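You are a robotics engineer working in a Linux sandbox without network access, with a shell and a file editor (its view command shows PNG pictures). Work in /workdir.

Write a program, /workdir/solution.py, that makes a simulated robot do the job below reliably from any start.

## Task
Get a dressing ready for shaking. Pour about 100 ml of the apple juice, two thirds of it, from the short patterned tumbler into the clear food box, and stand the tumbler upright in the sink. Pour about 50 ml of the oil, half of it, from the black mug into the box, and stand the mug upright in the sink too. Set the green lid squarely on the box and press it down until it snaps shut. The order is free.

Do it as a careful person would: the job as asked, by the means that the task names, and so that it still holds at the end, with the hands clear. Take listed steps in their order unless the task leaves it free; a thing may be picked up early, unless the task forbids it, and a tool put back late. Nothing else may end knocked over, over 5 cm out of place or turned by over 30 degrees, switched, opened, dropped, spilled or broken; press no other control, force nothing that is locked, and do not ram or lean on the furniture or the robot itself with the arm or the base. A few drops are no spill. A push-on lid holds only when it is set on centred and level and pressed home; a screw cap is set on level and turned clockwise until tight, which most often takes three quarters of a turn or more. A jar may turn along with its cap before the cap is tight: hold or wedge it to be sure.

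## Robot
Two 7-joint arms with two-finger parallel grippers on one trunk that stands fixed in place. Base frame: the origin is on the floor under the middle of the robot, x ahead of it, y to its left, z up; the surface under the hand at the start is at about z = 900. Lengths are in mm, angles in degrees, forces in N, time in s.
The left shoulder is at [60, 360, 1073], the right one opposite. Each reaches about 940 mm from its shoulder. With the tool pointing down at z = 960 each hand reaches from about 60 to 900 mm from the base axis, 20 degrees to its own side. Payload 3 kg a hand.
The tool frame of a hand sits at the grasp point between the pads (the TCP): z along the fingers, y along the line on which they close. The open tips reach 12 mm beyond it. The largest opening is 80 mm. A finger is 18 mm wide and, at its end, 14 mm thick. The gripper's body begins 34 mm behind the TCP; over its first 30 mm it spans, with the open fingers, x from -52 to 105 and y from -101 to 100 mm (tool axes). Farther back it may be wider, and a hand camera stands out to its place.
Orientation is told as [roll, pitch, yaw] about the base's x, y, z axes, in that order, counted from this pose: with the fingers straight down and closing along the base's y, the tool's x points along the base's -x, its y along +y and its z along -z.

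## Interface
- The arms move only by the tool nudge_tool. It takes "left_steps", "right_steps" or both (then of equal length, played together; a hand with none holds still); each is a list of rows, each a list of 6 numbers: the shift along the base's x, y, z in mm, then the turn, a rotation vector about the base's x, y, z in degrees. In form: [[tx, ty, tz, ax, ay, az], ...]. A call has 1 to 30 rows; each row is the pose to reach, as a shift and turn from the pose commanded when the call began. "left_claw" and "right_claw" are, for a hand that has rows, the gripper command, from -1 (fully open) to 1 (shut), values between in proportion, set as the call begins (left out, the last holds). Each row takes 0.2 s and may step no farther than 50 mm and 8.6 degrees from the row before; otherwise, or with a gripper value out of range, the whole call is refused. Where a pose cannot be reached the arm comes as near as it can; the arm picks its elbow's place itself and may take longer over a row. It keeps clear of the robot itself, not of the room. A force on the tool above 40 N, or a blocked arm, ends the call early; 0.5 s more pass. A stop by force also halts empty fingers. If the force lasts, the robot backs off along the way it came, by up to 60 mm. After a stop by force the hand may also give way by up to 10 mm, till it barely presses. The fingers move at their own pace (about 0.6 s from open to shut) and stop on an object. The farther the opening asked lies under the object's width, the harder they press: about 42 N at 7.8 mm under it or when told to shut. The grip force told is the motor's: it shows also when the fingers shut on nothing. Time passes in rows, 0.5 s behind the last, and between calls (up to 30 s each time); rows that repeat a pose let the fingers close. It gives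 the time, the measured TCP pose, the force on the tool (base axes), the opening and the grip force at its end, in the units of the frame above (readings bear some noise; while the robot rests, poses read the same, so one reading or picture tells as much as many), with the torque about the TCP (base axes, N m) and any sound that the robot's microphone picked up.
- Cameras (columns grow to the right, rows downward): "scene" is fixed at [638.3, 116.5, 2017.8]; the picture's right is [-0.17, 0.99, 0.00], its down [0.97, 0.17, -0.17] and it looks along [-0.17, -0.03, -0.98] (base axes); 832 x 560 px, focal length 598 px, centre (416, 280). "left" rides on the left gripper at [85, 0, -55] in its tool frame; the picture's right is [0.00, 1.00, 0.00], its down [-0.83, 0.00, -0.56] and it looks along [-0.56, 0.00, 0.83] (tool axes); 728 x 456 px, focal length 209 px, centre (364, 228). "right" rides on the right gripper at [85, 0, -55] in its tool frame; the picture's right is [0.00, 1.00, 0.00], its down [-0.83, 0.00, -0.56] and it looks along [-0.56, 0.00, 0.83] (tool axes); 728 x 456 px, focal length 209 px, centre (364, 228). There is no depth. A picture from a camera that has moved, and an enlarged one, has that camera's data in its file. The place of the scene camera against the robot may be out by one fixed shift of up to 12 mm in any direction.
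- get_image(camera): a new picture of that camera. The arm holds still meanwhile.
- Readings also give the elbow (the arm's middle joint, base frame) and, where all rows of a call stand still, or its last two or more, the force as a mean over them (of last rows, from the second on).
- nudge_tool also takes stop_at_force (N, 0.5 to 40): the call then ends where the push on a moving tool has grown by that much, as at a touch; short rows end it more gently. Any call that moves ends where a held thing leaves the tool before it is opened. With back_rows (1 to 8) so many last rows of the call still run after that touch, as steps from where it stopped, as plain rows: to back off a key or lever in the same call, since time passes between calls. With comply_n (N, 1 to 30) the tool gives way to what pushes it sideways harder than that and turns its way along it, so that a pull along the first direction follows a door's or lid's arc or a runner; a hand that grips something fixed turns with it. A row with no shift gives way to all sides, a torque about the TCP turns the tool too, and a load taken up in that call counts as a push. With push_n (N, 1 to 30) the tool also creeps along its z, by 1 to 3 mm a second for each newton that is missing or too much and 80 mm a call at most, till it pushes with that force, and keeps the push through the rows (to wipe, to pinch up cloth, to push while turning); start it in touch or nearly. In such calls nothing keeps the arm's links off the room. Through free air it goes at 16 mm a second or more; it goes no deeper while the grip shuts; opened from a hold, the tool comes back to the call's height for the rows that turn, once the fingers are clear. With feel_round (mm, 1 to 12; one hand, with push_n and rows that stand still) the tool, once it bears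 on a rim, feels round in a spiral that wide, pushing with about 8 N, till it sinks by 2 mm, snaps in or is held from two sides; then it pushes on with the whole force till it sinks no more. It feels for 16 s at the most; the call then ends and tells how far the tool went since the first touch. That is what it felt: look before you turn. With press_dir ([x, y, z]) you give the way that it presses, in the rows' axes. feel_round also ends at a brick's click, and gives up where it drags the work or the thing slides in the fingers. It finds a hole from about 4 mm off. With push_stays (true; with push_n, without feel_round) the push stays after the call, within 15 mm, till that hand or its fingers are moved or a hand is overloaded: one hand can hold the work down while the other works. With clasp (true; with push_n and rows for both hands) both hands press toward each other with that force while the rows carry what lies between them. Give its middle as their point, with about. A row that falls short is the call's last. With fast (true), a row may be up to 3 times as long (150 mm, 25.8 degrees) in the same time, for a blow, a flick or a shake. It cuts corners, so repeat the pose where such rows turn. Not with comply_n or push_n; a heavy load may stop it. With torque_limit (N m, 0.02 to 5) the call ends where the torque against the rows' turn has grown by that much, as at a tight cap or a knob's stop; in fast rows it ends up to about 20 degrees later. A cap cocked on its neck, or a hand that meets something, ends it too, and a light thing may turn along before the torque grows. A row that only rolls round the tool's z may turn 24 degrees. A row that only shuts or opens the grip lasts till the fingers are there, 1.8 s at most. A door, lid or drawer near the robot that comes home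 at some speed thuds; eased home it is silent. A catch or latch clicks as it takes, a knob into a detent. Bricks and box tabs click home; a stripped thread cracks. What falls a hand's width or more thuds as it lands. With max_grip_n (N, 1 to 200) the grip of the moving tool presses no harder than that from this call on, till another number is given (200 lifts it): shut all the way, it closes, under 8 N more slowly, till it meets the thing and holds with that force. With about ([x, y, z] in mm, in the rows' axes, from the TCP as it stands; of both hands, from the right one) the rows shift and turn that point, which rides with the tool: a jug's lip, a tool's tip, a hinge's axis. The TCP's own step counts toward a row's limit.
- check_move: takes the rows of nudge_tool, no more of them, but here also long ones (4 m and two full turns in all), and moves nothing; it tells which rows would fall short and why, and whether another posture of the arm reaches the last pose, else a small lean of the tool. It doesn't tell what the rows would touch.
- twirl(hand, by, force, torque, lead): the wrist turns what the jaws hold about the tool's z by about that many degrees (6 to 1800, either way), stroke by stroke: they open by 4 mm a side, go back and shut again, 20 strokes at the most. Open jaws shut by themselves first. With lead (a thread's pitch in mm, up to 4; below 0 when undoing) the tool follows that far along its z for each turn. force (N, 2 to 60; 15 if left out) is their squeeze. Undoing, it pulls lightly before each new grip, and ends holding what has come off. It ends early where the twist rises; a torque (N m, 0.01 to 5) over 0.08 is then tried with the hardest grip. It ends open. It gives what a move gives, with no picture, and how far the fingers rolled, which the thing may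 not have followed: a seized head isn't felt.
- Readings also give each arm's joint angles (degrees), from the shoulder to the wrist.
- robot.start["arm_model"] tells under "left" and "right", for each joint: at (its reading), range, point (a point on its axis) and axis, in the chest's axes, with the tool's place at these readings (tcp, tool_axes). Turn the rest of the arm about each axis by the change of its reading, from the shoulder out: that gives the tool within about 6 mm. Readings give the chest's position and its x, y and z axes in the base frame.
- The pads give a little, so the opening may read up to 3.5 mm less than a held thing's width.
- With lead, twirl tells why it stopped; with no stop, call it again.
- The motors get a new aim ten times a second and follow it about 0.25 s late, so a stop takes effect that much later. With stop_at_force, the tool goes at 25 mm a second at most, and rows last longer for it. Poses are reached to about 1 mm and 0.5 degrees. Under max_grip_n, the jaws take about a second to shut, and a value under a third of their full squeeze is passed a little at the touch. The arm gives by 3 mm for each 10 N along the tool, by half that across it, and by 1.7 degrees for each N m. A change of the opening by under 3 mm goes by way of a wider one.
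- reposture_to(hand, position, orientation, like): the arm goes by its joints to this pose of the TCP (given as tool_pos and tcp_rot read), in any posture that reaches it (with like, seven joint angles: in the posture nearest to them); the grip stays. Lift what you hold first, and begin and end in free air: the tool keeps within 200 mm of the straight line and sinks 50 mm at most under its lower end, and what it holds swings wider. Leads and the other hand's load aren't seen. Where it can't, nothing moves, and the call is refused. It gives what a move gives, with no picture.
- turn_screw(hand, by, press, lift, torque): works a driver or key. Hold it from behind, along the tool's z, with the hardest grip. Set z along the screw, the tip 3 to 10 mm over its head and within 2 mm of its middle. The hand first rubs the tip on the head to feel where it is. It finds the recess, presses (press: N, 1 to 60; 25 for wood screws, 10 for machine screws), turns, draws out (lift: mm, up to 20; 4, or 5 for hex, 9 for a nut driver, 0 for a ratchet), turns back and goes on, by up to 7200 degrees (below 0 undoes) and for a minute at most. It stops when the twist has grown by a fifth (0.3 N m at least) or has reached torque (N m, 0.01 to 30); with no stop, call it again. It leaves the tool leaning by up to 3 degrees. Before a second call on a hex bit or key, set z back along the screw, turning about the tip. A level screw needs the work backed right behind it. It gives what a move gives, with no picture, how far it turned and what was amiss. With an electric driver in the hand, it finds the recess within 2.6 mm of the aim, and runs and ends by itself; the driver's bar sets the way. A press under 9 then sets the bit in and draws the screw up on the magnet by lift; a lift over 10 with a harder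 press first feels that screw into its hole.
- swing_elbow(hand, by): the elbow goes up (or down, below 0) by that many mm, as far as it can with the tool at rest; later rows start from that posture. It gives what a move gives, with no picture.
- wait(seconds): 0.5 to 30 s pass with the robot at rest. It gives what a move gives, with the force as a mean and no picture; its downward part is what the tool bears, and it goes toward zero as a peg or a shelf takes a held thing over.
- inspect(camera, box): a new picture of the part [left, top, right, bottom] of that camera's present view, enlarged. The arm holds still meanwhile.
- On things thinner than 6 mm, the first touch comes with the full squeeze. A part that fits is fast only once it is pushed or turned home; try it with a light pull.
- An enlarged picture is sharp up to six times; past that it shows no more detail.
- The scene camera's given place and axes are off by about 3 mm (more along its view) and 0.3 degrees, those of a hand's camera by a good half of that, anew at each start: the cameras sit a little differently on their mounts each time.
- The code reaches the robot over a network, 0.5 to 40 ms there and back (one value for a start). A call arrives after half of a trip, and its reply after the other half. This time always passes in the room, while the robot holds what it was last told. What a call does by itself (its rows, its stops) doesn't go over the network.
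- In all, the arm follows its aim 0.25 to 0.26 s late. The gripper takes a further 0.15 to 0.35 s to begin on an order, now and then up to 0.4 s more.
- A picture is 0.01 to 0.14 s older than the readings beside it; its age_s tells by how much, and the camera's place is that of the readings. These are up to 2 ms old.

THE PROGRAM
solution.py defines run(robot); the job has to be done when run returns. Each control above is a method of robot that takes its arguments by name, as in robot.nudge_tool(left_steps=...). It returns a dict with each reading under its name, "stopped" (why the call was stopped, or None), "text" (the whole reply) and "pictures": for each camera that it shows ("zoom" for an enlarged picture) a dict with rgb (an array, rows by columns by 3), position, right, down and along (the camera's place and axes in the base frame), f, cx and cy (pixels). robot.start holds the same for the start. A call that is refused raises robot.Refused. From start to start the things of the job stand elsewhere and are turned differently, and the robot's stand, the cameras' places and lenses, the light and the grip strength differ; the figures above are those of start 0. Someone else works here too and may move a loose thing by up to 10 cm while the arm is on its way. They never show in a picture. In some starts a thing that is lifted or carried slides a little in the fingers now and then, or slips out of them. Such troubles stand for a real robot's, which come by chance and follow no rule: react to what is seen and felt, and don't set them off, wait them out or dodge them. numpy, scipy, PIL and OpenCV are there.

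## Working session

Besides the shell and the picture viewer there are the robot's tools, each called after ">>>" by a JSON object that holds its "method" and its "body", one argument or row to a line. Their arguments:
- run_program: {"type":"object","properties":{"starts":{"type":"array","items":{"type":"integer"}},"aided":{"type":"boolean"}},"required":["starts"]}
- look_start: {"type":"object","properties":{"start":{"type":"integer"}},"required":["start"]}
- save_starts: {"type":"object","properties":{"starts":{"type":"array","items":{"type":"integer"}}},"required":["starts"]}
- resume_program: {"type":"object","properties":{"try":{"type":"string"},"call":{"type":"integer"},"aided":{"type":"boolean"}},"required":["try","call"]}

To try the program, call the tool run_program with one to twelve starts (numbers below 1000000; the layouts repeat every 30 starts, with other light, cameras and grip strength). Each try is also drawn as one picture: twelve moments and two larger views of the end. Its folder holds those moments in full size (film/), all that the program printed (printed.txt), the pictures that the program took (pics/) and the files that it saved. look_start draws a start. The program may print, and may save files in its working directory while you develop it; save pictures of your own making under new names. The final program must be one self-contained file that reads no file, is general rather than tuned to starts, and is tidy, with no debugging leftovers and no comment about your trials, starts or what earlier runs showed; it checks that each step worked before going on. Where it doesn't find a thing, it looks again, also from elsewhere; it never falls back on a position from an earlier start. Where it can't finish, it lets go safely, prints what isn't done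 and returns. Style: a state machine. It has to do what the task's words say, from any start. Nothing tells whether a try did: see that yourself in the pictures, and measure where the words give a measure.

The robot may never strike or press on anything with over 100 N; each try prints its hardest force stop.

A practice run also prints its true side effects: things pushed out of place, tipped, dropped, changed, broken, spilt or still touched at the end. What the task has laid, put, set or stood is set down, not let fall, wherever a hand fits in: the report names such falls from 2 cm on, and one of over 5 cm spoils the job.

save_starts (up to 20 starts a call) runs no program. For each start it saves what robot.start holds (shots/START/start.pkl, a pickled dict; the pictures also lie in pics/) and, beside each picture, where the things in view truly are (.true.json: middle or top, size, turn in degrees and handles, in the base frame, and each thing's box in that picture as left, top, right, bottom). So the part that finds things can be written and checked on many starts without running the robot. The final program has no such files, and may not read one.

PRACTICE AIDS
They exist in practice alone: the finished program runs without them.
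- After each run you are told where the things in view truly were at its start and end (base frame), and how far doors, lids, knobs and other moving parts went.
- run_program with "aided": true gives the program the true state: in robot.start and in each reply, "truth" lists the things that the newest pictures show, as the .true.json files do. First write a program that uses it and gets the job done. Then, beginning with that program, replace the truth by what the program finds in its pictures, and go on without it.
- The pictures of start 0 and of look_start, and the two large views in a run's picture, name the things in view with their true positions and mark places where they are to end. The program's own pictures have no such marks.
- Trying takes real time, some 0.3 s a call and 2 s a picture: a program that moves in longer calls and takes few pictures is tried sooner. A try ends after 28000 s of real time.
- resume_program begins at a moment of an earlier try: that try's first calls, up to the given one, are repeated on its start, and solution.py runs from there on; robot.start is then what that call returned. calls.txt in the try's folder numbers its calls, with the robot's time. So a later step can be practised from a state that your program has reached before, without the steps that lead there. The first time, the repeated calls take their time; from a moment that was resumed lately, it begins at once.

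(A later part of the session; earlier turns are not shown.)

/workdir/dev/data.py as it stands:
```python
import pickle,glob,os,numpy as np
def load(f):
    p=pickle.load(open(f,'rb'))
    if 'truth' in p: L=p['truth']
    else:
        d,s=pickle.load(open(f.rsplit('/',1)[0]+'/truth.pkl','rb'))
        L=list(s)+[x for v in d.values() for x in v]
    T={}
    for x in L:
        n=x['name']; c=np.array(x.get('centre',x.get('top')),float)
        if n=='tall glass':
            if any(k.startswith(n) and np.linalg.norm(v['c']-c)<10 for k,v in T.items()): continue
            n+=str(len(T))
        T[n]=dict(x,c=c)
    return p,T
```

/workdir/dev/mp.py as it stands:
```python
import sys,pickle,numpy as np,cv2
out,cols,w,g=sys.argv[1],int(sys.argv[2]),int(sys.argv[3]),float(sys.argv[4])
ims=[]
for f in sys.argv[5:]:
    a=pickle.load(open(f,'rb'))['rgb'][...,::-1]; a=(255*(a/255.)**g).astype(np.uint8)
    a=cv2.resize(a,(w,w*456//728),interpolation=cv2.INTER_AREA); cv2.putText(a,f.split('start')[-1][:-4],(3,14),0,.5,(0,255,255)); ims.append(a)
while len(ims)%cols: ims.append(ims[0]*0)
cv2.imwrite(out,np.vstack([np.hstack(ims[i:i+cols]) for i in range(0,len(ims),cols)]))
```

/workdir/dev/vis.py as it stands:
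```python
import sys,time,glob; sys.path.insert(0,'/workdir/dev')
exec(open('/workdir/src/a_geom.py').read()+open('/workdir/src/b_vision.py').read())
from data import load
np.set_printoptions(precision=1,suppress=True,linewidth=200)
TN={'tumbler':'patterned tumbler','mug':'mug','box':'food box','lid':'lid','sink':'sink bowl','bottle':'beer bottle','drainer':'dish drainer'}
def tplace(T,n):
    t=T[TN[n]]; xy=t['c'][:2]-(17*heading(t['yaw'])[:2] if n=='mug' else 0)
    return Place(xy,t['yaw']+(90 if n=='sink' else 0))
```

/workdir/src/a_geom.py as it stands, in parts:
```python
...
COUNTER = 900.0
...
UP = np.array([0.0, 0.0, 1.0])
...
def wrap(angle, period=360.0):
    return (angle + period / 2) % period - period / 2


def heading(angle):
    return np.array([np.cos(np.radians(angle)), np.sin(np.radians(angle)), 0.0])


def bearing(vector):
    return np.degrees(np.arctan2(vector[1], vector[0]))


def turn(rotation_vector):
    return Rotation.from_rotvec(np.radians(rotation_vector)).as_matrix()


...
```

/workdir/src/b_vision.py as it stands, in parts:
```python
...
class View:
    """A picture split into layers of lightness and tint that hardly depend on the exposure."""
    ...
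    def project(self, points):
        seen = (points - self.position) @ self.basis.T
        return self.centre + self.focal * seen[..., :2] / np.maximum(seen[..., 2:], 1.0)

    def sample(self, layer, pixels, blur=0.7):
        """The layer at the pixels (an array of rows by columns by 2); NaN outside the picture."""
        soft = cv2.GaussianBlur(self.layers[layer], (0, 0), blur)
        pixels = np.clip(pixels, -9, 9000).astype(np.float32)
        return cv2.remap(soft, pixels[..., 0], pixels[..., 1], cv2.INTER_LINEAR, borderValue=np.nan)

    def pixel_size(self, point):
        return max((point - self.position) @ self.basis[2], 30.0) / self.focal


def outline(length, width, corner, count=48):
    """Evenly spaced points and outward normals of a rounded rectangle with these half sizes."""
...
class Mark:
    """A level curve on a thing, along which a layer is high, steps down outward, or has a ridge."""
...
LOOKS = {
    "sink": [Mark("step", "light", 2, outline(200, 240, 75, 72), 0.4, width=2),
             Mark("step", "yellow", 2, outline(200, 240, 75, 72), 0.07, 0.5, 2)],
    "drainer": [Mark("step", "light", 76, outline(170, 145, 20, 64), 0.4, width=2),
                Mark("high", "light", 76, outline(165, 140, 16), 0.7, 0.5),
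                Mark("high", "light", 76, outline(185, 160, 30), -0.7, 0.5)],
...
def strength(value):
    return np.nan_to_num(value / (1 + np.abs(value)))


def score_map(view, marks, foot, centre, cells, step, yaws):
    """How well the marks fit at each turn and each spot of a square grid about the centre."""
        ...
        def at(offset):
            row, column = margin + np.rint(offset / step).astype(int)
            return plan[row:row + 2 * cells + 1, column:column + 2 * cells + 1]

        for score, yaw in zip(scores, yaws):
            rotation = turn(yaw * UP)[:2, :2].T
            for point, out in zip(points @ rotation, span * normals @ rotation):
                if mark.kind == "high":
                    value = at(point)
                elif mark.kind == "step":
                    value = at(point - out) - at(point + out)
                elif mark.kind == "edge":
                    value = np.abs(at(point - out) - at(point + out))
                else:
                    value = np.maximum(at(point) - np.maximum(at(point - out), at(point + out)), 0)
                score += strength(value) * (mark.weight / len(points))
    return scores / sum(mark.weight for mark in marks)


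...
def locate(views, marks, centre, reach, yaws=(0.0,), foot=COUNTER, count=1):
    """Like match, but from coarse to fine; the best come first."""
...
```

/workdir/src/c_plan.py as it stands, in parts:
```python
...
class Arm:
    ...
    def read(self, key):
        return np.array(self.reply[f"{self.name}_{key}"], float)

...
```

View /workdir/dev/m.png

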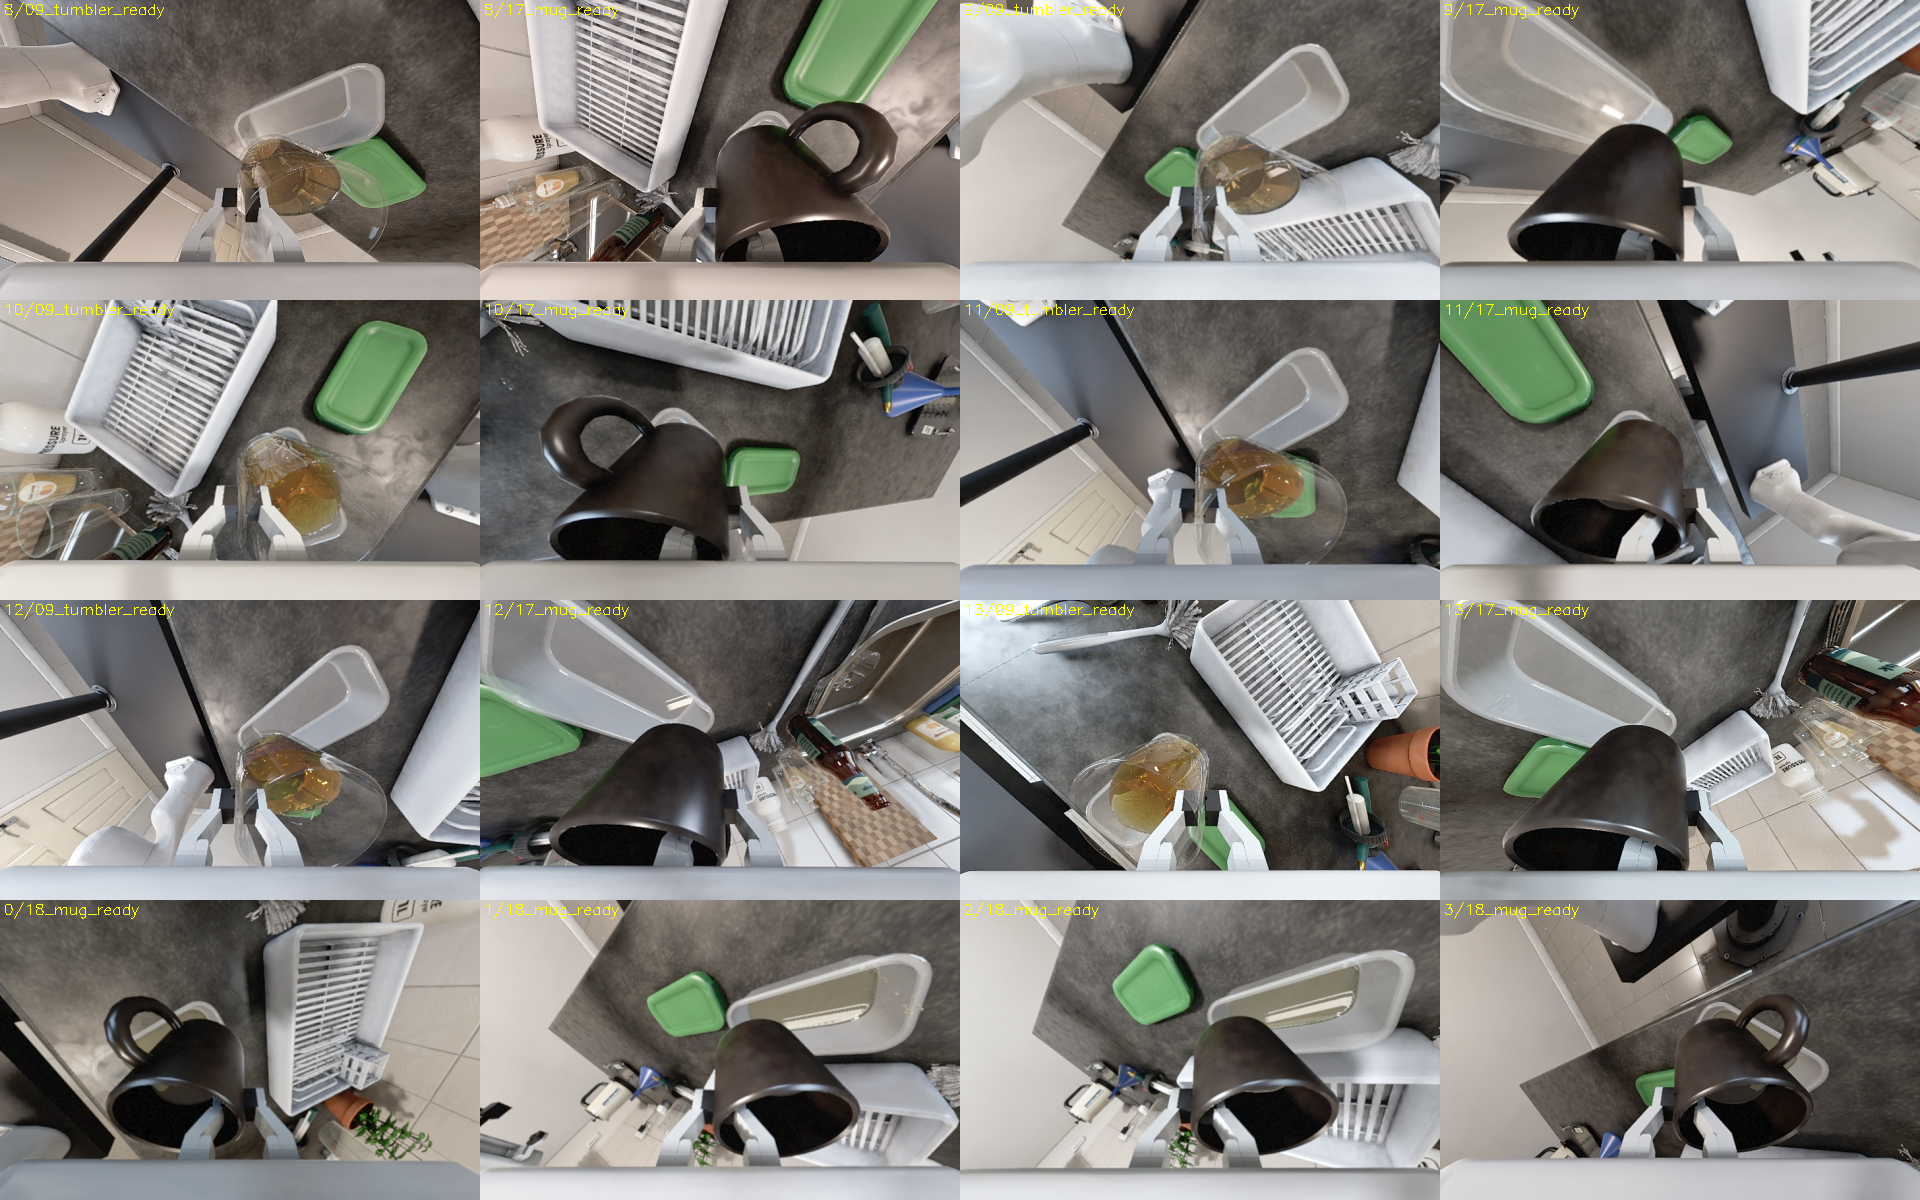

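```bash
cd /workdir; python3 dev/mp.py dev/m.png 4 480 0.6 runs/018_start{12,13,16,7}/04*.pkl  runs/014_start{0,1,2,3}/17*.pkl runs/015_start{5,6,7}/08*.pkl runs/015_start7/17*.pkl && echo ok
```

```text
ok
```

View /workdir/dev/m.png

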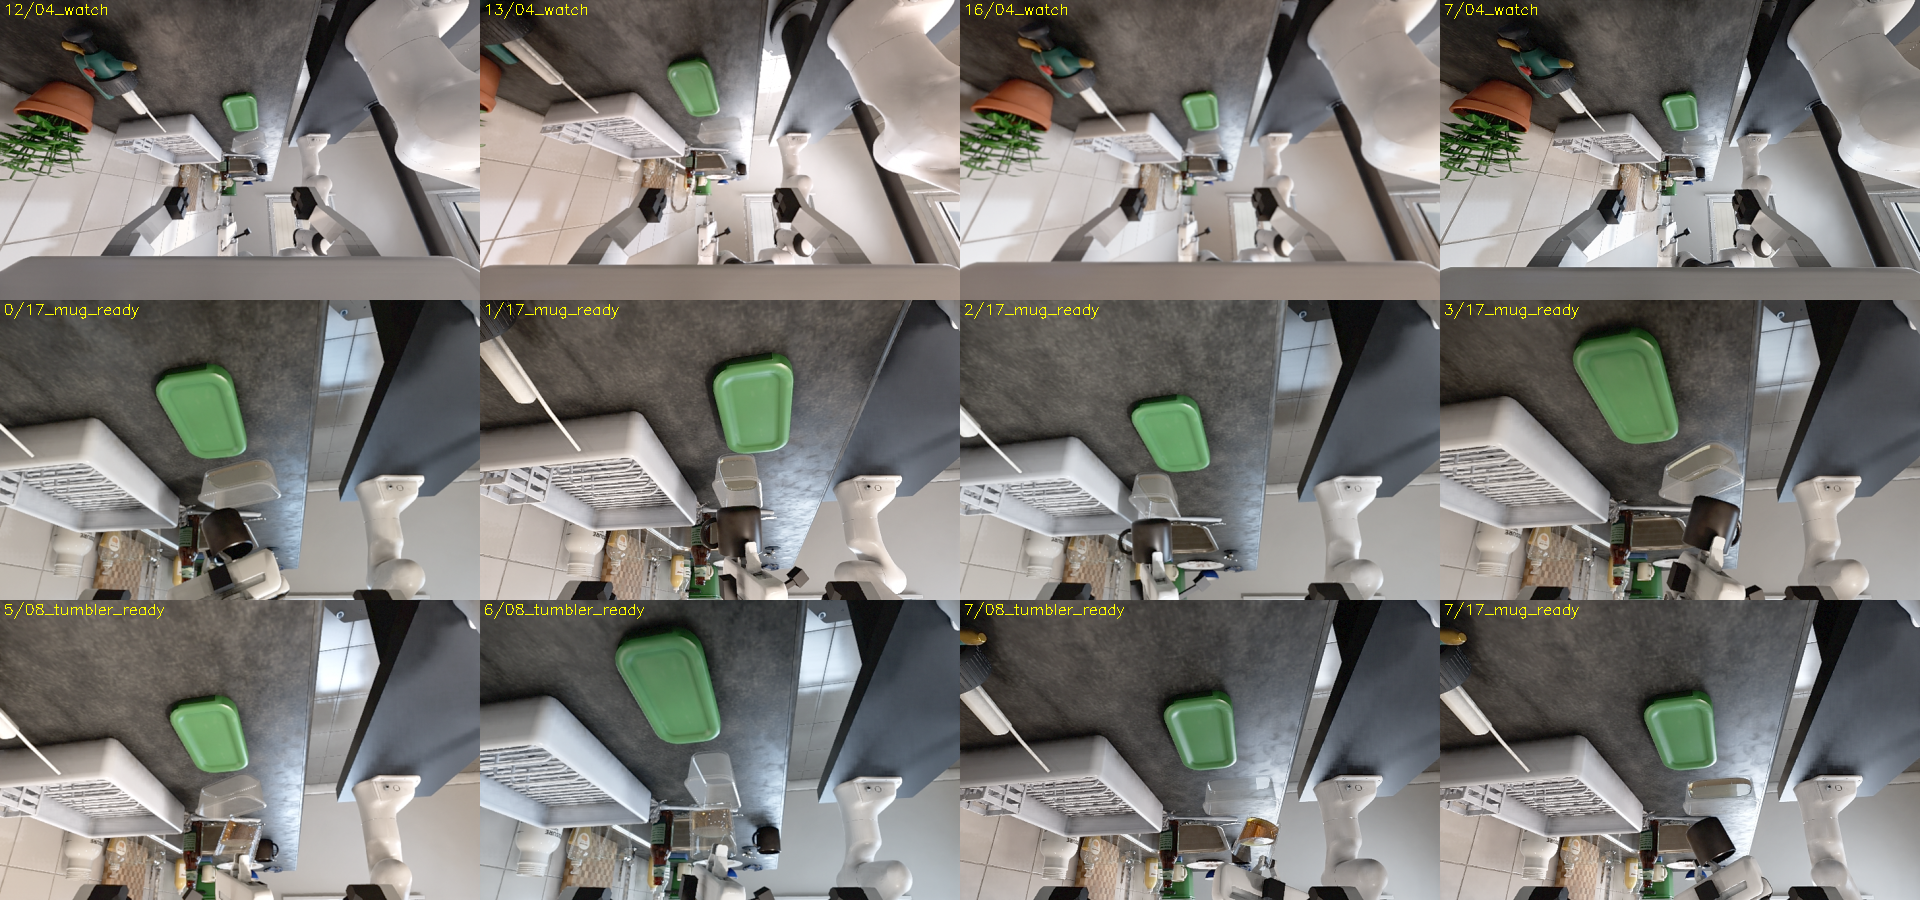

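```bash
cd /workdir; python3 - <<'EOF'
s=open('src/b_vision.py').read()
s=s.replace('''                    value = np.abs(at(point - out) - at(point + out))
''','''                    aside = out[::-1] * [1, -1]
                    value = np.abs(at(point - out) - at(point + out)) - np.abs(at(point - aside) - at(point + aside))
''')
s+='''

LID_EDGE = (89.0, 50.5, 32.0)
LID_PROFILE = [(0.0, -8.5), (0.5, 2.0), (4.0, 7.5)]  # inset and height along its side


def fit_lid(view, centre, axes):
    """Fits the lid in space to its green outline. Returns centre, axes and the share that fits."""
    points, normals = outline(*LID_EDGE, 120)
    body = np.array([np.c_[points - inset * normals, np.full(len(points), z)] for inset, z in LID_PROFILE])
    index = np.arange(len(points))

    def seen(change):
        return view.project(centre + change[:3] + body @ (turn(change[3:]) @ axes).T)

    change = np.zeros(6)
    for search in (12.0, 8.0, 5.0, 3.0, 2.0):
        pixels = seen(change)
        tangent = np.roll(pixels[1], -1, 0) - np.roll(pixels[1], 1, 0)
        out = tangent[:, ::-1] * [-1, 1] / np.maximum(np.linalg.norm(tangent, axis=1), 1e-6)[:, None]
        out *= np.sign(np.sum(out * (pixels[1] - pixels[1].mean(0))))
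        level = np.sum(pixels * out, -1).argmax(0)
        size = view.pixel_size(centre)
        offsets = np.linspace(-1, 1, 49) * max(search / size, 3.0)
        lines = pixels[level, index][:, None] + offsets[:, None] * out[:, None]
        green = view.sample("green", lines, 1.0)
        drop = np.nan_to_num(green[:, :-6] - green[:, 6:])
        edges = lines[index, drop.argmax(1) + 3]
        clear = (green[:, 0] - green[:, -1] > 0.1) & (green[:, -1] < 0.13)
        if clear.sum() < 30:
            return centre, axes, 0.0

        def misses(change):
            return np.sum((seen(change)[level, index] - edges) * out, 1)[clear] * size

        change = least_squares(lambda change: np.r_[misses(change), 0.05 * change], change,
                               loss="cauchy", f_scale=search / 5).x
    if DBG is not None: DBG.append((view,centre+change[:3],turn(change[3:])@axes,edges,out,clear,level,size))
    return centre + change[:3], turn(change[3:]) @ axes, np.sum(np.abs(misses(change)) < 1.0) / len(points)
DBG=None
'''
open('src/b_vision.py','w').write(s)
EOF
cat > dev/t2.py <<'EOF'
exec(open('dev/vis.py').read())
fs=sorted(glob.glob('runs/012_start*/lidA.pkl'))+sorted(glob.glob('runs/01[458]*/*lid_hover.pkl'))
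gs=sorted(glob.glob('runs/01[458]*/*lid_up.pkl'))+sorted(glob.glob('runs/022*/*_before.pkl'))[:4]+sorted(glob.glob('runs/01[458]*/*lid_done.pkl'))[:6]+sorted(glob.glob('runs/01[458]*/*lid_set.pkl'))[:8]
D=[(f,View(p),T['lid']) for f in fs+gs for p,T in [load(f)] if 'lid' in T]
def allfit(show):
    global DBG; DBG=[]; info=[]
    for f,V,t in D:
        n=len(DBG); c,A,q=fit_lid(V,t['c']+[3,-3,0],turn((t['yaw']+2)*UP))
        if len(DBG)>n: info.append((f in fs,t,q))
        if show: print(f[5:],c-t['c'],'yaw %.1f tilt %.1f (%d) along %.1f q %.2f'%(wrap(bearing(A[:,0])-t['yaw']),np.degrees(np.arccos(A[2,2])),t['tilt'],np.degrees(A[2,0]),q))
    return info
for it in range(3):
    info=allfit(False); use=[(d,i) for d,i in zip(DBG,info) if i[2]>.35]
    def res(x):
        pts,nr=outline(*x[:3],120); prof=[(0,-8.5),(x[3],x[4]),(x[5],x[6])]; out=[]
        body=np.array([np.c_[pts-a*nr,np.full(120,z)] for a,z in prof])
        for k,((V,c,A,edges,o,clear,level,size),(oncounter,t,q)) in enumerate(use):
            ch=x[7+6*k:13+6*k]; px=V.project(c+ch[:3]+body@(turn(ch[3:])@A).T)
            out.append((np.max(np.sum((px-edges)*o,-1),0)*size)[clear]); out.append([(c[2]+ch[2]-(912.7 if oncounter else t['c'][2]))*.5])
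        out.append([.3*(x[3]-.5),.1*(x[4]-2),.1*(x[5]-4),.3*(x[6]-7.5)])
        return np.concatenate(out)
    x=np.r_[LID_EDGE,LID_PROFILE[1],LID_PROFILE[2],np.zeros(6*len(use))]
    x=least_squares(res,x,loss='soft_l1',f_scale=.4,max_nfev=6).x; print(x[:7],np.median(np.abs(res(x))).round(2))
    LID_EDGE=tuple(x[:3]); LID_PROFILE=[(0,-8.5),tuple(x[3:5]),tuple(x[5:7])]
allfit(True)
EOF
time python3 dev/t2.py; python3 dev/t.py handle
```

```text
[87.2 50.  31.4  0.3  2.3  4.2  7. ] 0.28
[86.7 49.8 31.   0.2  2.7  4.2  7.2] 0.29
[86.6 49.8 30.9  0.2  2.8  4.4  7. ] 0.29
012_start1/lidA.pkl [-0.7  0.7 -1.1] yaw 0.2 tilt 3.7 (3) along -3.6 q 0.80
012_start10/lidA.pkl [-0.7  2.5  0.6] yaw 0.3 tilt 4.3 (3) along -3.8 q 0.85
012_start11/lidA.pkl [-0.8 -0.2  1.9] yaw 0.3 tilt 3.6 (3) along -3.6 q 0.82
012_start12/lidA.pkl [-0.4  3.7 -0.7] yaw 0.5 tilt 2.9 (3) along -2.8 q 0.95
012_start2/lidA.pkl [-1.5  0.8  1.4] yaw 0.4 tilt 3.6 (3) along -3.2 q 0.80
012_start3/lidA.pkl [1.1 3.1 1.7] yaw 0.1 tilt 3.7 (3) along -3.7 q 0.90
012_start4/lidA.pkl [-1.1  1.6 -0.5] yaw 0.1 tilt 3.7 (3) along -3.6 q 0.86
012_start5/lidA.pkl [0.1 0.3 0.3] yaw 0.1 tilt 8.0 (3) along -2.9 q 0.74
012_start6/lidA.pkl [-1.7  1.2  2.9] yaw 0.4 tilt 2.5 (3) along -2.5 q 0.82
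012_start7/lidA.pkl [-1.3 -0.   1.4] yaw 0.4 tilt 10.1 (3) along -2.6 q 0.81
012_start8/lidA.pkl [ 0.   1.9 -0. ] yaw 0.4 tilt 4.5 (3) along -3.6 q 0.78
012_start9/lidA.pkl [-0.7  1.7  0.3] yaw 0.6 tilt 7.0 (3) along -2.1 q 0.77
014_start0/23_lid_hover.pkl [-3.3  0.   2.1] yaw 0.7 tilt 11.0 (3) along -3.3 q 0.84
014_start1/23_lid_hover.pkl [-1.3  0.5 -4.9] yaw 1.0 tilt 11.7 (3) along -4.9 q 0.82
014_start2/23_lid_hover.pkl [-2.   0.5 -0.7] yaw 0.5 tilt 7.5 (3) along -4.4 q 0.80
014_start3/23_lid_hover.pkl [0.7 2.8 0.2] yaw 0.3 tilt 6.0 (3) along -2.2 q 0.82
018_start10/21_lid_hover.pkl [-1.3  2.3 -0.5] yaw 0.5 tilt 8.3 (3) along -2.8 q 0.85
018_start11/21_lid_hover.pkl [-1.2  0.8 -2.6] yaw 1.2 tilt 11.1 (3) along -4.9 q 0.78
018_start12/21_lid_hover.pkl [-1.4  3.4 -4.1] yaw 0.4 tilt 10.0 (3) along -3.5 q 0.87
018_start13/21_lid_hover.pkl [-0.7  0.1 -0.9] yaw -0.1 tilt 11.2 (3) along -1.8 q 0.84
018_start15/21_lid_hover.pkl [-1.   3.6 -0.2] yaw 0.3 tilt 5.2 (3) along -2.5 q 0.86
018_start16/21_lid_hover.pkl [-1.1  0.6 -1.8] yaw 0.6 tilt 12.7 (3) along -3.3 q 0.82
018_start17/21_lid_hover.pkl [-3.2  1.7 -4.1] yaw 0.8 tilt 10.6 (3) along -5.0 q 0.86
018_start4/21_lid_hover.pkl [-1.7  1.9 -2.6] yaw 0.5 tilt 5.9 (3) along -3.1 q 0.88
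018_start7/21_lid_hover.pkl [-0.2 -0.3 -1.3] yaw 0.7 tilt 12.5 (3) along -4.1 q 0.81
018_start8/21_lid_hover.pkl [-0.9  2.  -1.9] yaw 1.0 tilt 10.1 (3) along -3.4 q 0.81
018_start9/21_lid_hover.pkl [-0.1  2.2  1. ] yaw 0.3 tilt 5.3 (3) along -1.0 q 0.77
014_start0/25_lid_up.pkl [-0.9  1.4  2.9] yaw -1.6 tilt 4.5 (5) along -2.1 q 0.71
014_start1/25_lid_up.pkl [ 1.2  1.9 -1.4] yaw -1.5 tilt 5.1 (5) along -2.3 q 0.74
014_start2/25_lid_up.pkl [ 0.4  1.3 -0.4] yaw -0.7 tilt 2.6 (3) along -2.4 q 0.69
014_start3/25_lid_up.pkl [1.6 3.3 0.5] yaw -1.7 tilt 4.8 (5) along -2.4 q 0.74
018_start10/23_lid_up.pkl [0.9 2.9 0.5] yaw -0.9 tilt 5.2 (5) along -2.4 q 0.73
018_start11/23_lid_up.pkl [ 0.9  1.2 -0.1] yaw -0.3 tilt 4.8 (5) along -2.4 q 0.72
018_start12/23_lid_up.pkl [ 2.   4.4 -2.6] yaw -1.0 tilt 4.6 (5) along -2.3 q 0.73
018_start13/23_lid_up.pkl [1.7 0.4 0.9] yaw -1.1 tilt 5.8 (5) along -2.5 q 0.66
018_start15/23_lid_up.pkl [1.4 4.4 0.7] yaw -1.4 tilt 4.7 (5) along -2.4 q 0.72
018_start16/23_lid_up.pkl [ 1.5  1.3 -0.8] yaw -0.7 tilt 5.0 (5) along -2.2 q 0.71
018_start17/23_lid_up.pkl [-1.7  1.5  0.2] yaw -0.9 tilt 4.9 (5) along -2.5 q 0.73
018_start4/23_lid_up.pkl [ 0.9  2.  -1.5] yaw -1.0 tilt 4.7 (5) along -2.5 q 0.75
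018_start7/23_lid_up.pkl [1.9 0.4 1.2] yaw -0.7 tilt 5.0 (5) along -2.3 q 0.70
018_start8/23_lid_up.pkl [ 0.6  2.1 -0.8] yaw -0.6 tilt 5.6 (5) along -2.6 q 0.72
018_start9/23_lid_up.pkl [ 2.3  3.  -1. ] yaw -0.9 tilt 5.2 (5) along -2.2 q 0.72
022_start16/0_before.pkl [0.9 0.1 1.2] yaw 0.4 tilt 0.2 (1) along 0.1 q 0.87
022_start16/1_before.pkl [1.1 0.4 1.4] yaw -0.0 tilt 0.4 (1) along -0.1 q 0.82
022_start16/2_before.pkl [1.8 0.5 1.6] yaw 0.8 tilt 3.3 (2) along 3.2 q 0.84
022_start16/3_before.pkl [1.3 0.4 0.9] yaw -0.0 tilt 4.2 (3) along 3.5 q 0.82
014_start0/29_lid_done.pkl [-1.4  2.2  6.9] yaw 0.5 tilt 2.4 (0) along 2.0 q 0.83
014_start1/29_lid_done.pkl [-1.   1.9  2.5] yaw -0.4 tilt 2.2 (0) along 1.8 q 0.83
014_start2/29_lid_done.pkl [-0.7 -0.   6.5] yaw -0.3 tilt 3.0 (0) along 2.2 q 0.96
014_start3/29_lid_done.pkl [ 4.2 -2.6 -6.6] yaw 2.1 tilt 10.2 (0) along -6.6 q 0.65
018_start10/27_lid_done.pkl [-3.   2.4  0.8] yaw 1.6 tilt 9.6 (4) along 8.4 q 0.66
018_start11/27_lid_done.pkl [-1.7  0.9  5.4] yaw 1.0 tilt 10.1 (7) along 0.7 q 0.91
014_start0/28_lid_set.pkl [-0.6  0.9  5.5] yaw -0.5 tilt 4.5 (0) along 0.8 q 0.78
014_start1/28_lid_set.pkl [-0.6  0.6 -3.1] yaw 0.3 tilt 3.9 (7) along -1.6 q 0.91
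014_start2/28_lid_set.pkl [-1.1  1.1  0.3] yaw -0.2 tilt 0.5 (0) along 0.1 q 0.86
014_start3/28_lid_set.pkl [3.2 1.9 1.9] yaw -0.1 tilt 5.0 (4) along 3.6 q 0.91
018_start10/26_lid_set.pkl [-1.9  4.2  3.1] yaw 0.2 tilt 15.6 (7) along 7.0 q 0.61
018_start11/26_lid_set.pkl [-1.2  0.1  2.8] yaw 0.8 tilt 4.3 (7) along -1.5 q 0.88
018_start12/26_lid_set.pkl [ 3.   2.2 -1.1] yaw 0.2 tilt 1.7 (0) along 0.3 q 0.88
018_start13/26_lid_set.pkl [1.2 0.9 1.5] yaw -0.4 tilt 9.7 (8) along 5.8 q 0.88
handle mugA 1(0.52/0.09) -7(0.41/0.08) -3(0.26/0.08) 1(0.40/0.16) -3(0.35/0.32) 0(0.33/0.14) 0(0.40/0.23) -6(0.25/0.09) 2(0.19/0.08) 0(0.28/0.18) 1(0.15/0.10) -1(0.44/0.12)
handle L1 1(0.41/0.09) -10(0.31/0.14) 0(0.27/0.06) 1(0.26/0.07) 0(0.55/0.36) -168(0.24/0.20) 9(0.23/0.09) 0(0.22/0.09) -1(0.15/0.13) 0(0.36/0.06) 1(0.26/0.20) -1(0.14/0.10)
handle mugB 1(0.46/0.11) -1(0.50/0.14) 0(0.14/0.10) -11(0.17/0.10) 75(0.28/0.28) 3(0.13/0.08) 0(0.43/0.08) -3(0.16/0.07) -1(0.16/0.10) 0(0.58/0.24) 136(0.26/0.26) -1(0.18/0.06)
handle *mug_hover 0(0.24/0.15) 1(0.27/0.07) -16(0.19/0.06) 9(0.28/0.08) 0(0.43/0.38) 156(0.18/0.15) 9(0.31/0.08) 0(0.33/0.11) 1(0.15/0.07) 2(0.21/0.08) -125(0.27/0.15) 32(0.25/0.24) 0(0.36/0.14) 88(0.26/0.20) 1(0.42/0.08) 0(0.34/0.08) 12(0.20/0.11) 2(0.30/0.09)
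real	0m27.774s
user	0m31.494s
sys	0m0.697s
```

```bash
cd /workdir; cat > dev/t2.py <<'EOF'
exec(open('dev/vis.py').read())
fs=[f'runs/012_start{s}/mugA.pkl' for s in range(1,13)]+[f'runs/012_start{s}/mugB.pkl' for s in (3,5,6,11)]+sorted(glob.glob('runs/01[458]*/*mug_hover.pkl'))[4:16]
ims=[]
for f in fs:
    p,T=load(f); V=View(p); t=tplace(T,'mug'); m=locate([V],LOOKS['mug'],t.xy,20)[0][0]
    a,b=np.meshgrid(np.arange(-90,90,.7),np.arange(-90,90,.7)); X=np.r_[m.xy,965]+a[...,None]*heading(t.yaw)+b[...,None]*heading(t.yaw+90); u=V.project(X).astype(np.float32)
    im=cv2.remap(p['rgb'][...,::-1],u[...,0],u[...,1],1); ims.append((255*(im/255.)**.6).astype(np.uint8))
cv2.imwrite('dev/m.png',np.vstack([np.hstack(ims[i:i+7]) for i in range(0,28,7)]))
EOF
python3 dev/t2.py
```

```text
(no output)
```

View /workdir/dev/m.png

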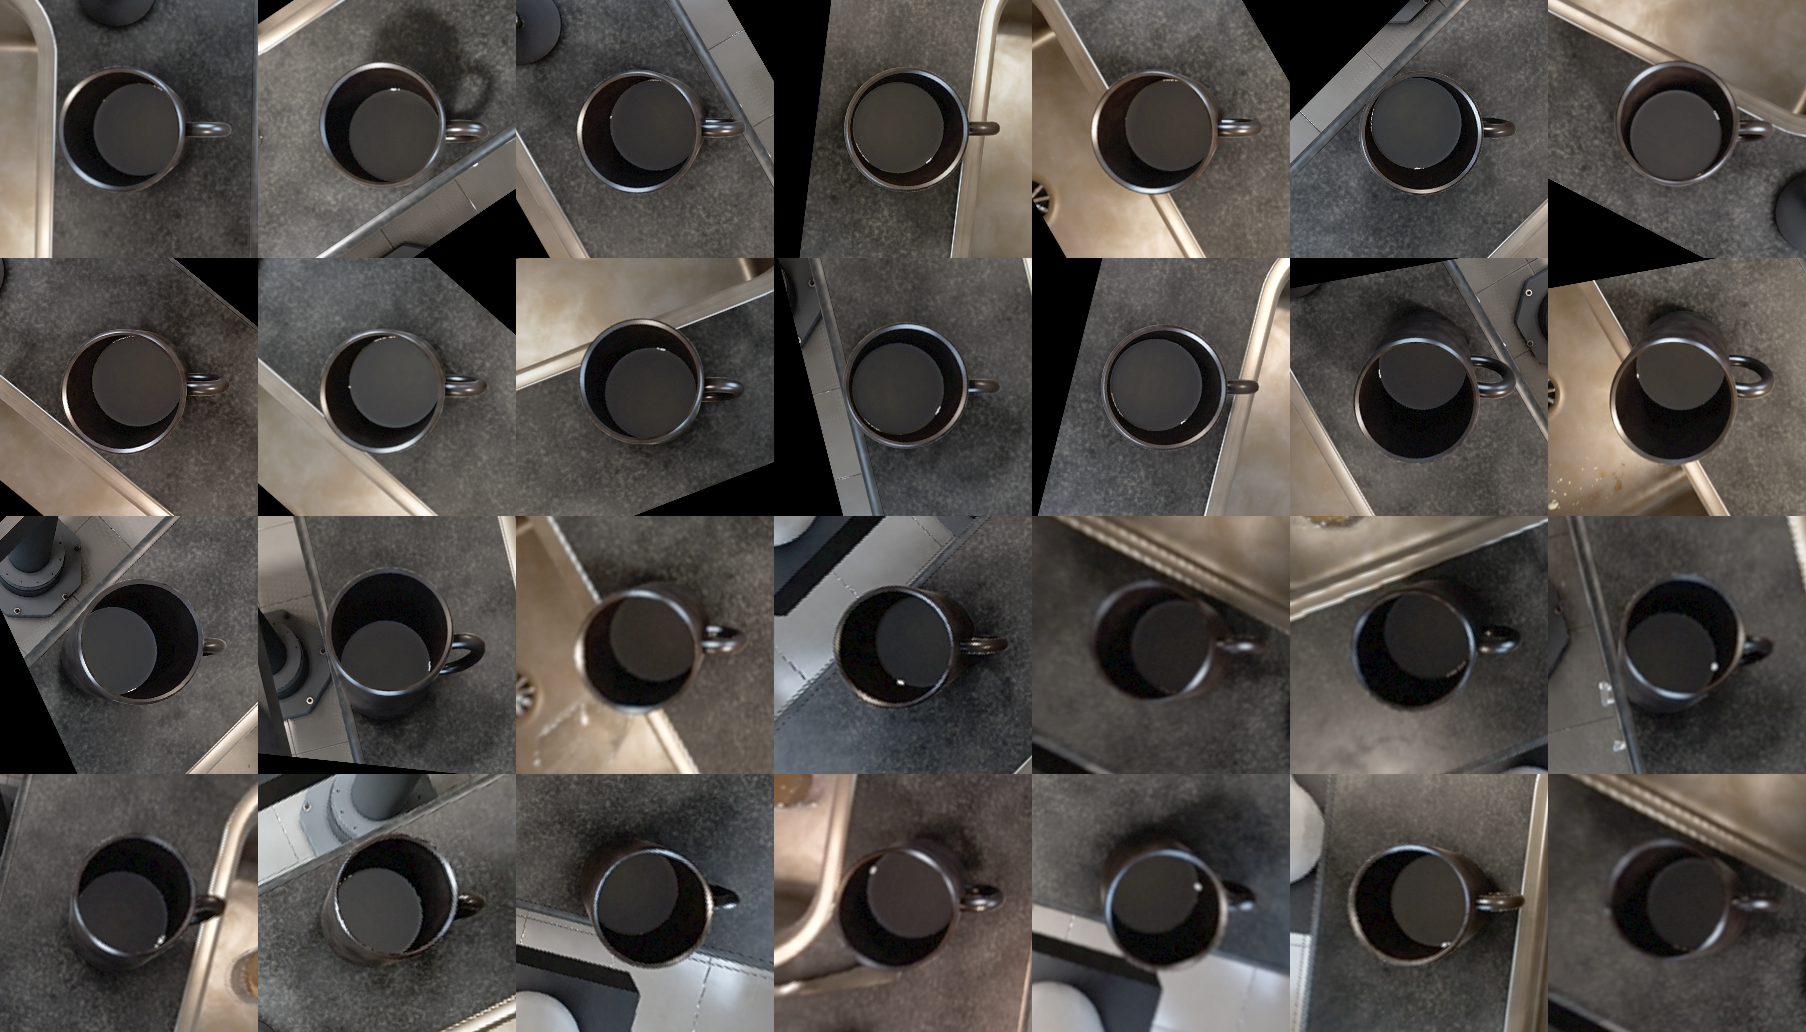

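```bash
cd /workdir; cat > dev/t2.py <<'EOF'
exec(open('dev/vis.py').read())
def bar(r0,r1,half): 
    r=np.arange(r0,r1,2.); return [np.array([(a,s*half) for a in r for s in (-1,1)]),np.array([(0,s) for a in r for s in (-1,1)])]
sets={'A':[[f'runs/012_start{s}/mugA.pkl'] for s in range(1,13)],'L1':[[f'runs/012_start{s}/L1.pkl'] for s in range(1,13)],'B':[[f'runs/012_start{s}/mugB.pkl'] for s in range(1,13)],'H':[[f] for f in sorted(glob.glob('runs/01[458]*/*mug_hover.pkl'))]}
D={}
for k,L in sets.items():
    D[k]=[]
    for fs in L:
        p,T=load(fs[0]); V=View(p); t=tplace(T,'mug'); D[k].append((V,t,locate([V],LOOKS['mug'],t.xy,20)[0][0]))
ys=np.arange(0,360,3)
M={'dark':Mark('step','light',70,bar(46,68,5.5),-.3,width=2),'edge':Mark('edge','light',70,bar(46,66,4),.4,width=1.5),'beyond':Mark('edge','light',70,bar(80,100,4),.4,width=1.5),'low':Mark('high','light',68,bar(46,70,4),-.6),'near':Mark('edge','light',72,bar(43,58,4),.4,width=1.5),'edge2':Mark('edge','light',70,bar(46,66,2),.4,width=1.5)}
S={k:[{n:score_map(V,[m],COUNTER,pl.xy,0,.5,t.yaw+ys)[:,0,0] for n,m in M.items()} for V,t,pl in L] for k,L in D.items()}
from scipy.ndimage import gaussian_filter1d as G
for w in [dict(edge=1),dict(dark=1),dict(edge=1,dark=1),dict(edge=1,dark=1,beyond=-1),dict(edge=1,dark=.5,beyond=-1,low=.5),dict(near=1,dark=.5,beyond=-.5,low=.3),dict(edge=.5,edge2=.5,dark=.5,beyond=-.7,low=.3),dict(edge=1,beyond=-.7,low=.5)]:
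    print(w)
    for k,L in list(S.items())+[('A+L1',[{n:(a[n]+b[n])/2 for n in a} for a,b in zip(S['A'],S['L1'])])]:
        r=[];e=[]
        for s in L:
            v=G(sum(x*s[n] for n,x in w.items()),1.5,mode='wrap'); near=np.abs(wrap(ys))<20; r.append(v[near].max()-v[np.abs(wrap(ys))>30].max()); e.append(wrap(ys[near][v[near].argmax()]))
        print('   ',k,np.sort(r)[:4].round(2).tolist(),'err',np.abs(e).max())
EOF
python3 dev/t2.py
```

```text
{'edge': 1}
    A [-0.10999999940395355, -0.019999999552965164, 0.019999999552965164, 0.03999999910593033] err 3.0
    L1 [-0.03999999910593033, -0.0, 0.009999999776482582, 0.019999999552965164] err 9.0
    B [-0.10999999940395355, -0.07999999821186066, -0.009999999776482582, 0.0] err 18.0
    H [-0.10000000149011612, -0.05000000074505806, -0.03999999910593033, -0.029999999329447746] err 12.0
    A+L1 [-0.0, 0.0, 0.009999999776482582, 0.05000000074505806] err 6.0
{'dark': 1}
    A [-0.07000000029802322, -0.07000000029802322, -0.03999999910593033, 0.009999999776482582] err 12.0
    L1 [-0.07000000029802322, -0.05000000074505806, -0.009999999776482582, 0.009999999776482582] err 18.0
    B [-0.009999999776482582, 0.0, 0.009999999776482582, 0.05999999865889549] err 15.0
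    H [-0.05999999865889549, -0.019999999552965164, -0.009999999776482582, -0.0] err 18.0
    A+L1 [-0.05999999865889549, -0.029999999329447746, -0.009999999776482582, 0.009999999776482582] err 15.0
{'edge': 1, 'dark': 1}
    A [-0.1899999976158142, -0.09000000357627869, 0.0, 0.07999999821186066] err 12.0
    L1 [-0.12999999523162842, -0.10999999940395355, -0.10999999940395355, 0.029999999329447746] err 18.0
    B [-0.05999999865889549, 0.029999999329447746, 0.03999999910593033, 0.05000000074505806] err 12.0
    H [-0.07999999821186066, -0.05999999865889549, -0.03999999910593033, -0.03999999910593033] err 18.0
    A+L1 [-0.05999999865889549, 0.019999999552965164, 0.029999999329447746, 0.03999999910593033] err 15.0
{'edge': 1, 'dark': 1, 'beyond': -1}
    A [-0.03999999910593033, 0.009999999776482582, 0.029999999329447746, 0.029999999329447746] err 12.0
    L1 [-0.25, -0.10999999940395355, -0.07999999821186066, -0.019999999552965164] err 18.0
    B [-0.15000000596046448, 0.019999999552965164, 0.019999999552965164, 0.03999999910593033] err 15.0
    H [-0.25, -0.20999999344348907, -0.10000000149011612, -0.07000000029802322] err 18.0
    A+L1 [-0.10999999940395355, 0.009999999776482582, 0.05000000074505806, 0.05999999865889549] err 15.0
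{'edge': 1, 'dark': 0.5, 'beyond': -1, 'low': 0.5}
    A [-0.09000000357627869, -0.05000000074505806, -0.03999999910593033, -0.019999999552965164] err 15.0
    L1 [-0.2800000011920929, -0.25, -0.25, -0.07000000029802322] err 18.0
    B [-0.10999999940395355, -0.09000000357627869, -0.05000000074505806, -0.03999999910593033] err 15.0
    H [-0.3799999952316284, -0.27000001072883606, -0.25999999046325684, -0.05999999865889549] err 18.0
    A+L1 [-0.12999999523162842, -0.12999999523162842, -0.10000000149011612, -0.07000000029802322] err 15.0
{'near': 1, 'dark': 0.5, 'beyond': -0.5, 'low': 0.3}
    A [-0.07000000029802322, -0.0, 0.019999999552965164, 0.03999999910593033] err 12.0
    L1 [-0.17000000178813934, -0.07999999821186066, -0.07000000029802322, -0.05000000074505806] err 18.0
    B [-0.10999999940395355, -0.05999999865889549, 0.03999999910593033, 0.05000000074505806] err 15.0
    H [-0.23999999463558197, -0.1599999964237213, -0.10000000149011612, -0.05000000074505806] err 18.0
    A+L1 [-0.07999999821186066, -0.05000000074505806, -0.029999999329447746, 0.029999999329447746] err 12.0
{'edge': 0.5, 'edge2': 0.5, 'dark': 0.5, 'beyond': -0.7, 'low': 0.3}
    A [-0.009999999776482582, 0.0, 0.019999999552965164, 0.029999999329447746] err 12.0
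    L1 [-0.1899999976158142, -0.1599999964237213, -0.09000000357627869, -0.03999999910593033] err 18.0
    B [-0.05000000074505806, -0.009999999776482582, -0.0, 0.009999999776482582] err 15.0
    H [-0.20000000298023224, -0.20000000298023224, -0.14000000059604645, -0.029999999329447746] err 18.0
    A+L1 [-0.07999999821186066, -0.029999999329447746, -0.019999999552965164, 0.019999999552965164] err 12.0
{'edge': 1, 'beyond': -0.7, 'low': 0.5}
    A [-0.18000000715255737, -0.12999999523162842, -0.05000000074505806, -0.03999999910593033] err 18.0
    L1 [-0.1899999976158142, -0.1899999976158142, -0.18000000715255737, -0.07000000029802322] err 18.0
    B [-0.17000000178813934, -0.17000000178813934, -0.10999999940395355, -0.07999999821186066] err 15.0
    H [-0.3700000047683716, -0.2199999988079071, -0.20999999344348907, -0.11999999731779099] err 18.0
    A+L1 [-0.10999999940395355, -0.10999999940395355, -0.10999999940395355, -0.03999999910593033] err 15.0
```

```bash
cd /workdir; cat > dev/t2.py <<'EOF'
exec(open('dev/vis.py').read())
from scipy.ndimage import gaussian_filter1d as G
sets={'A':[[f'runs/012_start{s}/mugA.pkl'] for s in range(1,13)],'L1':[[f'runs/012_start{s}/L1.pkl'] for s in range(1,13)],'B':[[f'runs/012_start{s}/mugB.pkl'] for s in range(1,13)],'H':[[f] for f in sorted(glob.glob('runs/01[458]*/*mug_hover.pkl'))]}
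D={}
for k,L in sets.items():
    D[k]=[]
    for fs in L:
        p,T=load(fs[0]); V=View(p); t=tplace(T,'mug'); D[k].append((V,t,locate([V],LOOKS['mug'],t.xy,20)[0][0]))
ys=np.arange(0,360,1.5)
def ev(V,xy,yaw0,med,k,sat,r0,r1,mode):
    line=np.arange(-125,125.1,.7); grid=np.stack(np.broadcast_arrays(xy[0]+line[:,None],xy[1]+line,968.),-1)
    plan=V.sample('light',V.project(grid),max(.6,.7/V.pixel_size(np.r_[xy,968])))
    if med: plan=plan-np.nanmedian(plan[:,np.abs(line)>45],1,keepdims=True)
    plan=np.nan_to_num(plan)
    r=np.arange(r0,r1,1.4); a=np.radians(yaw0+ys)[:,None]
    pol=cv2.remap(plan,((r*np.sin(a)+125)/.7).astype(np.float32),((r*np.cos(a)+125)/.7).astype(np.float32),1)
    ac=np.abs(np.roll(pol,1,0)-np.roll(pol,-1,0)); al=np.abs(np.gradient(pol,axis=1))*2
    if mode==0: return G(strength((ac-k*al)/sat).clip(0).mean(1),3,mode='wrap')
    if mode==1: return G(strength(ac/sat).mean(1),3,mode='wrap')
    v=strength(np.maximum(np.minimum(np.roll(pol,3,0),np.roll(pol,-3,0))-pol,0)/sat).mean(1)
    if mode==2: return G(v,3,mode='wrap')
    return G(v+strength((ac-k*al)/sat).clip(0).mean(1),3,mode='wrap')
import warnings; warnings.simplefilter('ignore')
for par in [(0,1,.4,45,66,0),(1,1,.4,45,66,0),(1,2,.4,45,66,0),(1,0,.4,45,66,1),(1,1,.2,44,62,0),(1,1,.3,45,66,2),(0,1,.3,45,66,2),(1,1,.3,45,66,3),(1,2,.3,44,62,3)]:
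    S={k:[ev(V,pl.xy,t.yaw,*par) for V,t,pl in L] for k,L in D.items()}; S['A+L1']=[a+b for a,b in zip(S['A'],S['L1'])]; S['A*B']=[np.sqrt(a*b) for a,b in zip(S['A'],S['B'])]
    out=[]
    for k,L in S.items():
        near=np.abs(wrap(ys))<20; r=[v[near].max()/v[np.abs(wrap(ys))>30].max() for v in L]; e=[wrap(ys[near][v[near].argmax()]) for v in L]
        out.append(f'{k} '+' '.join('%.2f'%x for x in np.sort(r)[:3])+' e%d'%np.abs(e).max())
    print(par,' | '.join(out))
EOF
python3 dev/t2.py
```

```text
(0, 1, 0.4, 45, 66, 0) A 1.10 1.44 1.93 e4 | L1 1.03 1.07 1.58 e4 | B 0.96 1.06 1.23 e4 | H 0.90 1.02 1.06 e9 | A+L1 1.16 1.74 2.17 e4 | A*B 1.19 2.03 2.23 e3
(1, 1, 0.4, 45, 66, 0) A 1.53 1.72 2.18 e4 | L1 1.02 1.53 1.60 e4 | B 0.92 1.29 1.46 e4 | H 0.97 1.02 1.35 e7 | A+L1 1.94 2.05 2.20 e4 | A*B 1.53 2.49 2.49 e3
(1, 2, 0.4, 45, 66, 0) A 2.32 2.48 2.62 e4 | L1 1.16 1.30 1.55 e6 | B 1.06 1.51 1.79 e6 | H 0.86 1.22 1.41 e7 | A+L1 2.01 2.66 2.73 e4 | A*B 2.20 2.50 2.79 e3
(1, 0, 0.4, 45, 66, 1) A 1.16 1.35 1.66 e4 | L1 1.04 1.57 1.60 e3 | B 0.96 1.12 1.42 e12 | H 1.11 1.23 1.30 e9 | A+L1 1.67 1.71 1.81 e3 | A*B 1.42 1.45 1.59 e6
(1, 1, 0.2, 44, 62, 0) A 1.44 1.48 1.86 e4 | L1 0.99 1.24 1.32 e7 | B 1.27 1.27 1.44 e4 | H 1.07 1.14 1.34 e7 | A+L1 1.48 1.76 1.95 e4 | A*B 1.49 1.93 2.33 e3
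(1, 1, 0.3, 45, 66, 2) A 0.80 0.98 1.21 e12 | L1 0.95 1.07 1.11 e12 | B 0.56 0.74 1.20 e18 | H 0.91 1.07 1.08 e13 | A+L1 1.16 1.17 1.50 e10 | A*B 1.01 1.20 1.53 e13
(0, 1, 0.3, 45, 66, 2) A 0.84 0.91 1.14 e12 | L1 0.93 0.97 1.08 e12 | B 0.68 0.71 1.09 e18 | H 0.81 1.01 1.06 e10 | A+L1 0.82 1.21 1.30 e10 | A*B 1.12 1.14 1.26 e13
(1, 1, 0.3, 45, 66, 3) A 1.27 1.49 1.96 e6 | L1 0.93 1.40 1.48 e7 | B 1.05 1.12 1.21 e9 | H 0.89 1.04 1.53 e9 | A+L1 1.79 1.80 1.82 e6 | A*B 1.48 1.83 2.09 e4
(1, 2, 0.3, 44, 62, 3) A 1.55 1.92 1.95 e6 | L1 0.72 1.15 1.22 e7 | B 1.29 1.34 1.45 e13 | H 0.86 1.33 1.60 e9 | A+L1 1.39 1.81 2.32 e6 | A*B 1.96 2.08 2.48 e6
```

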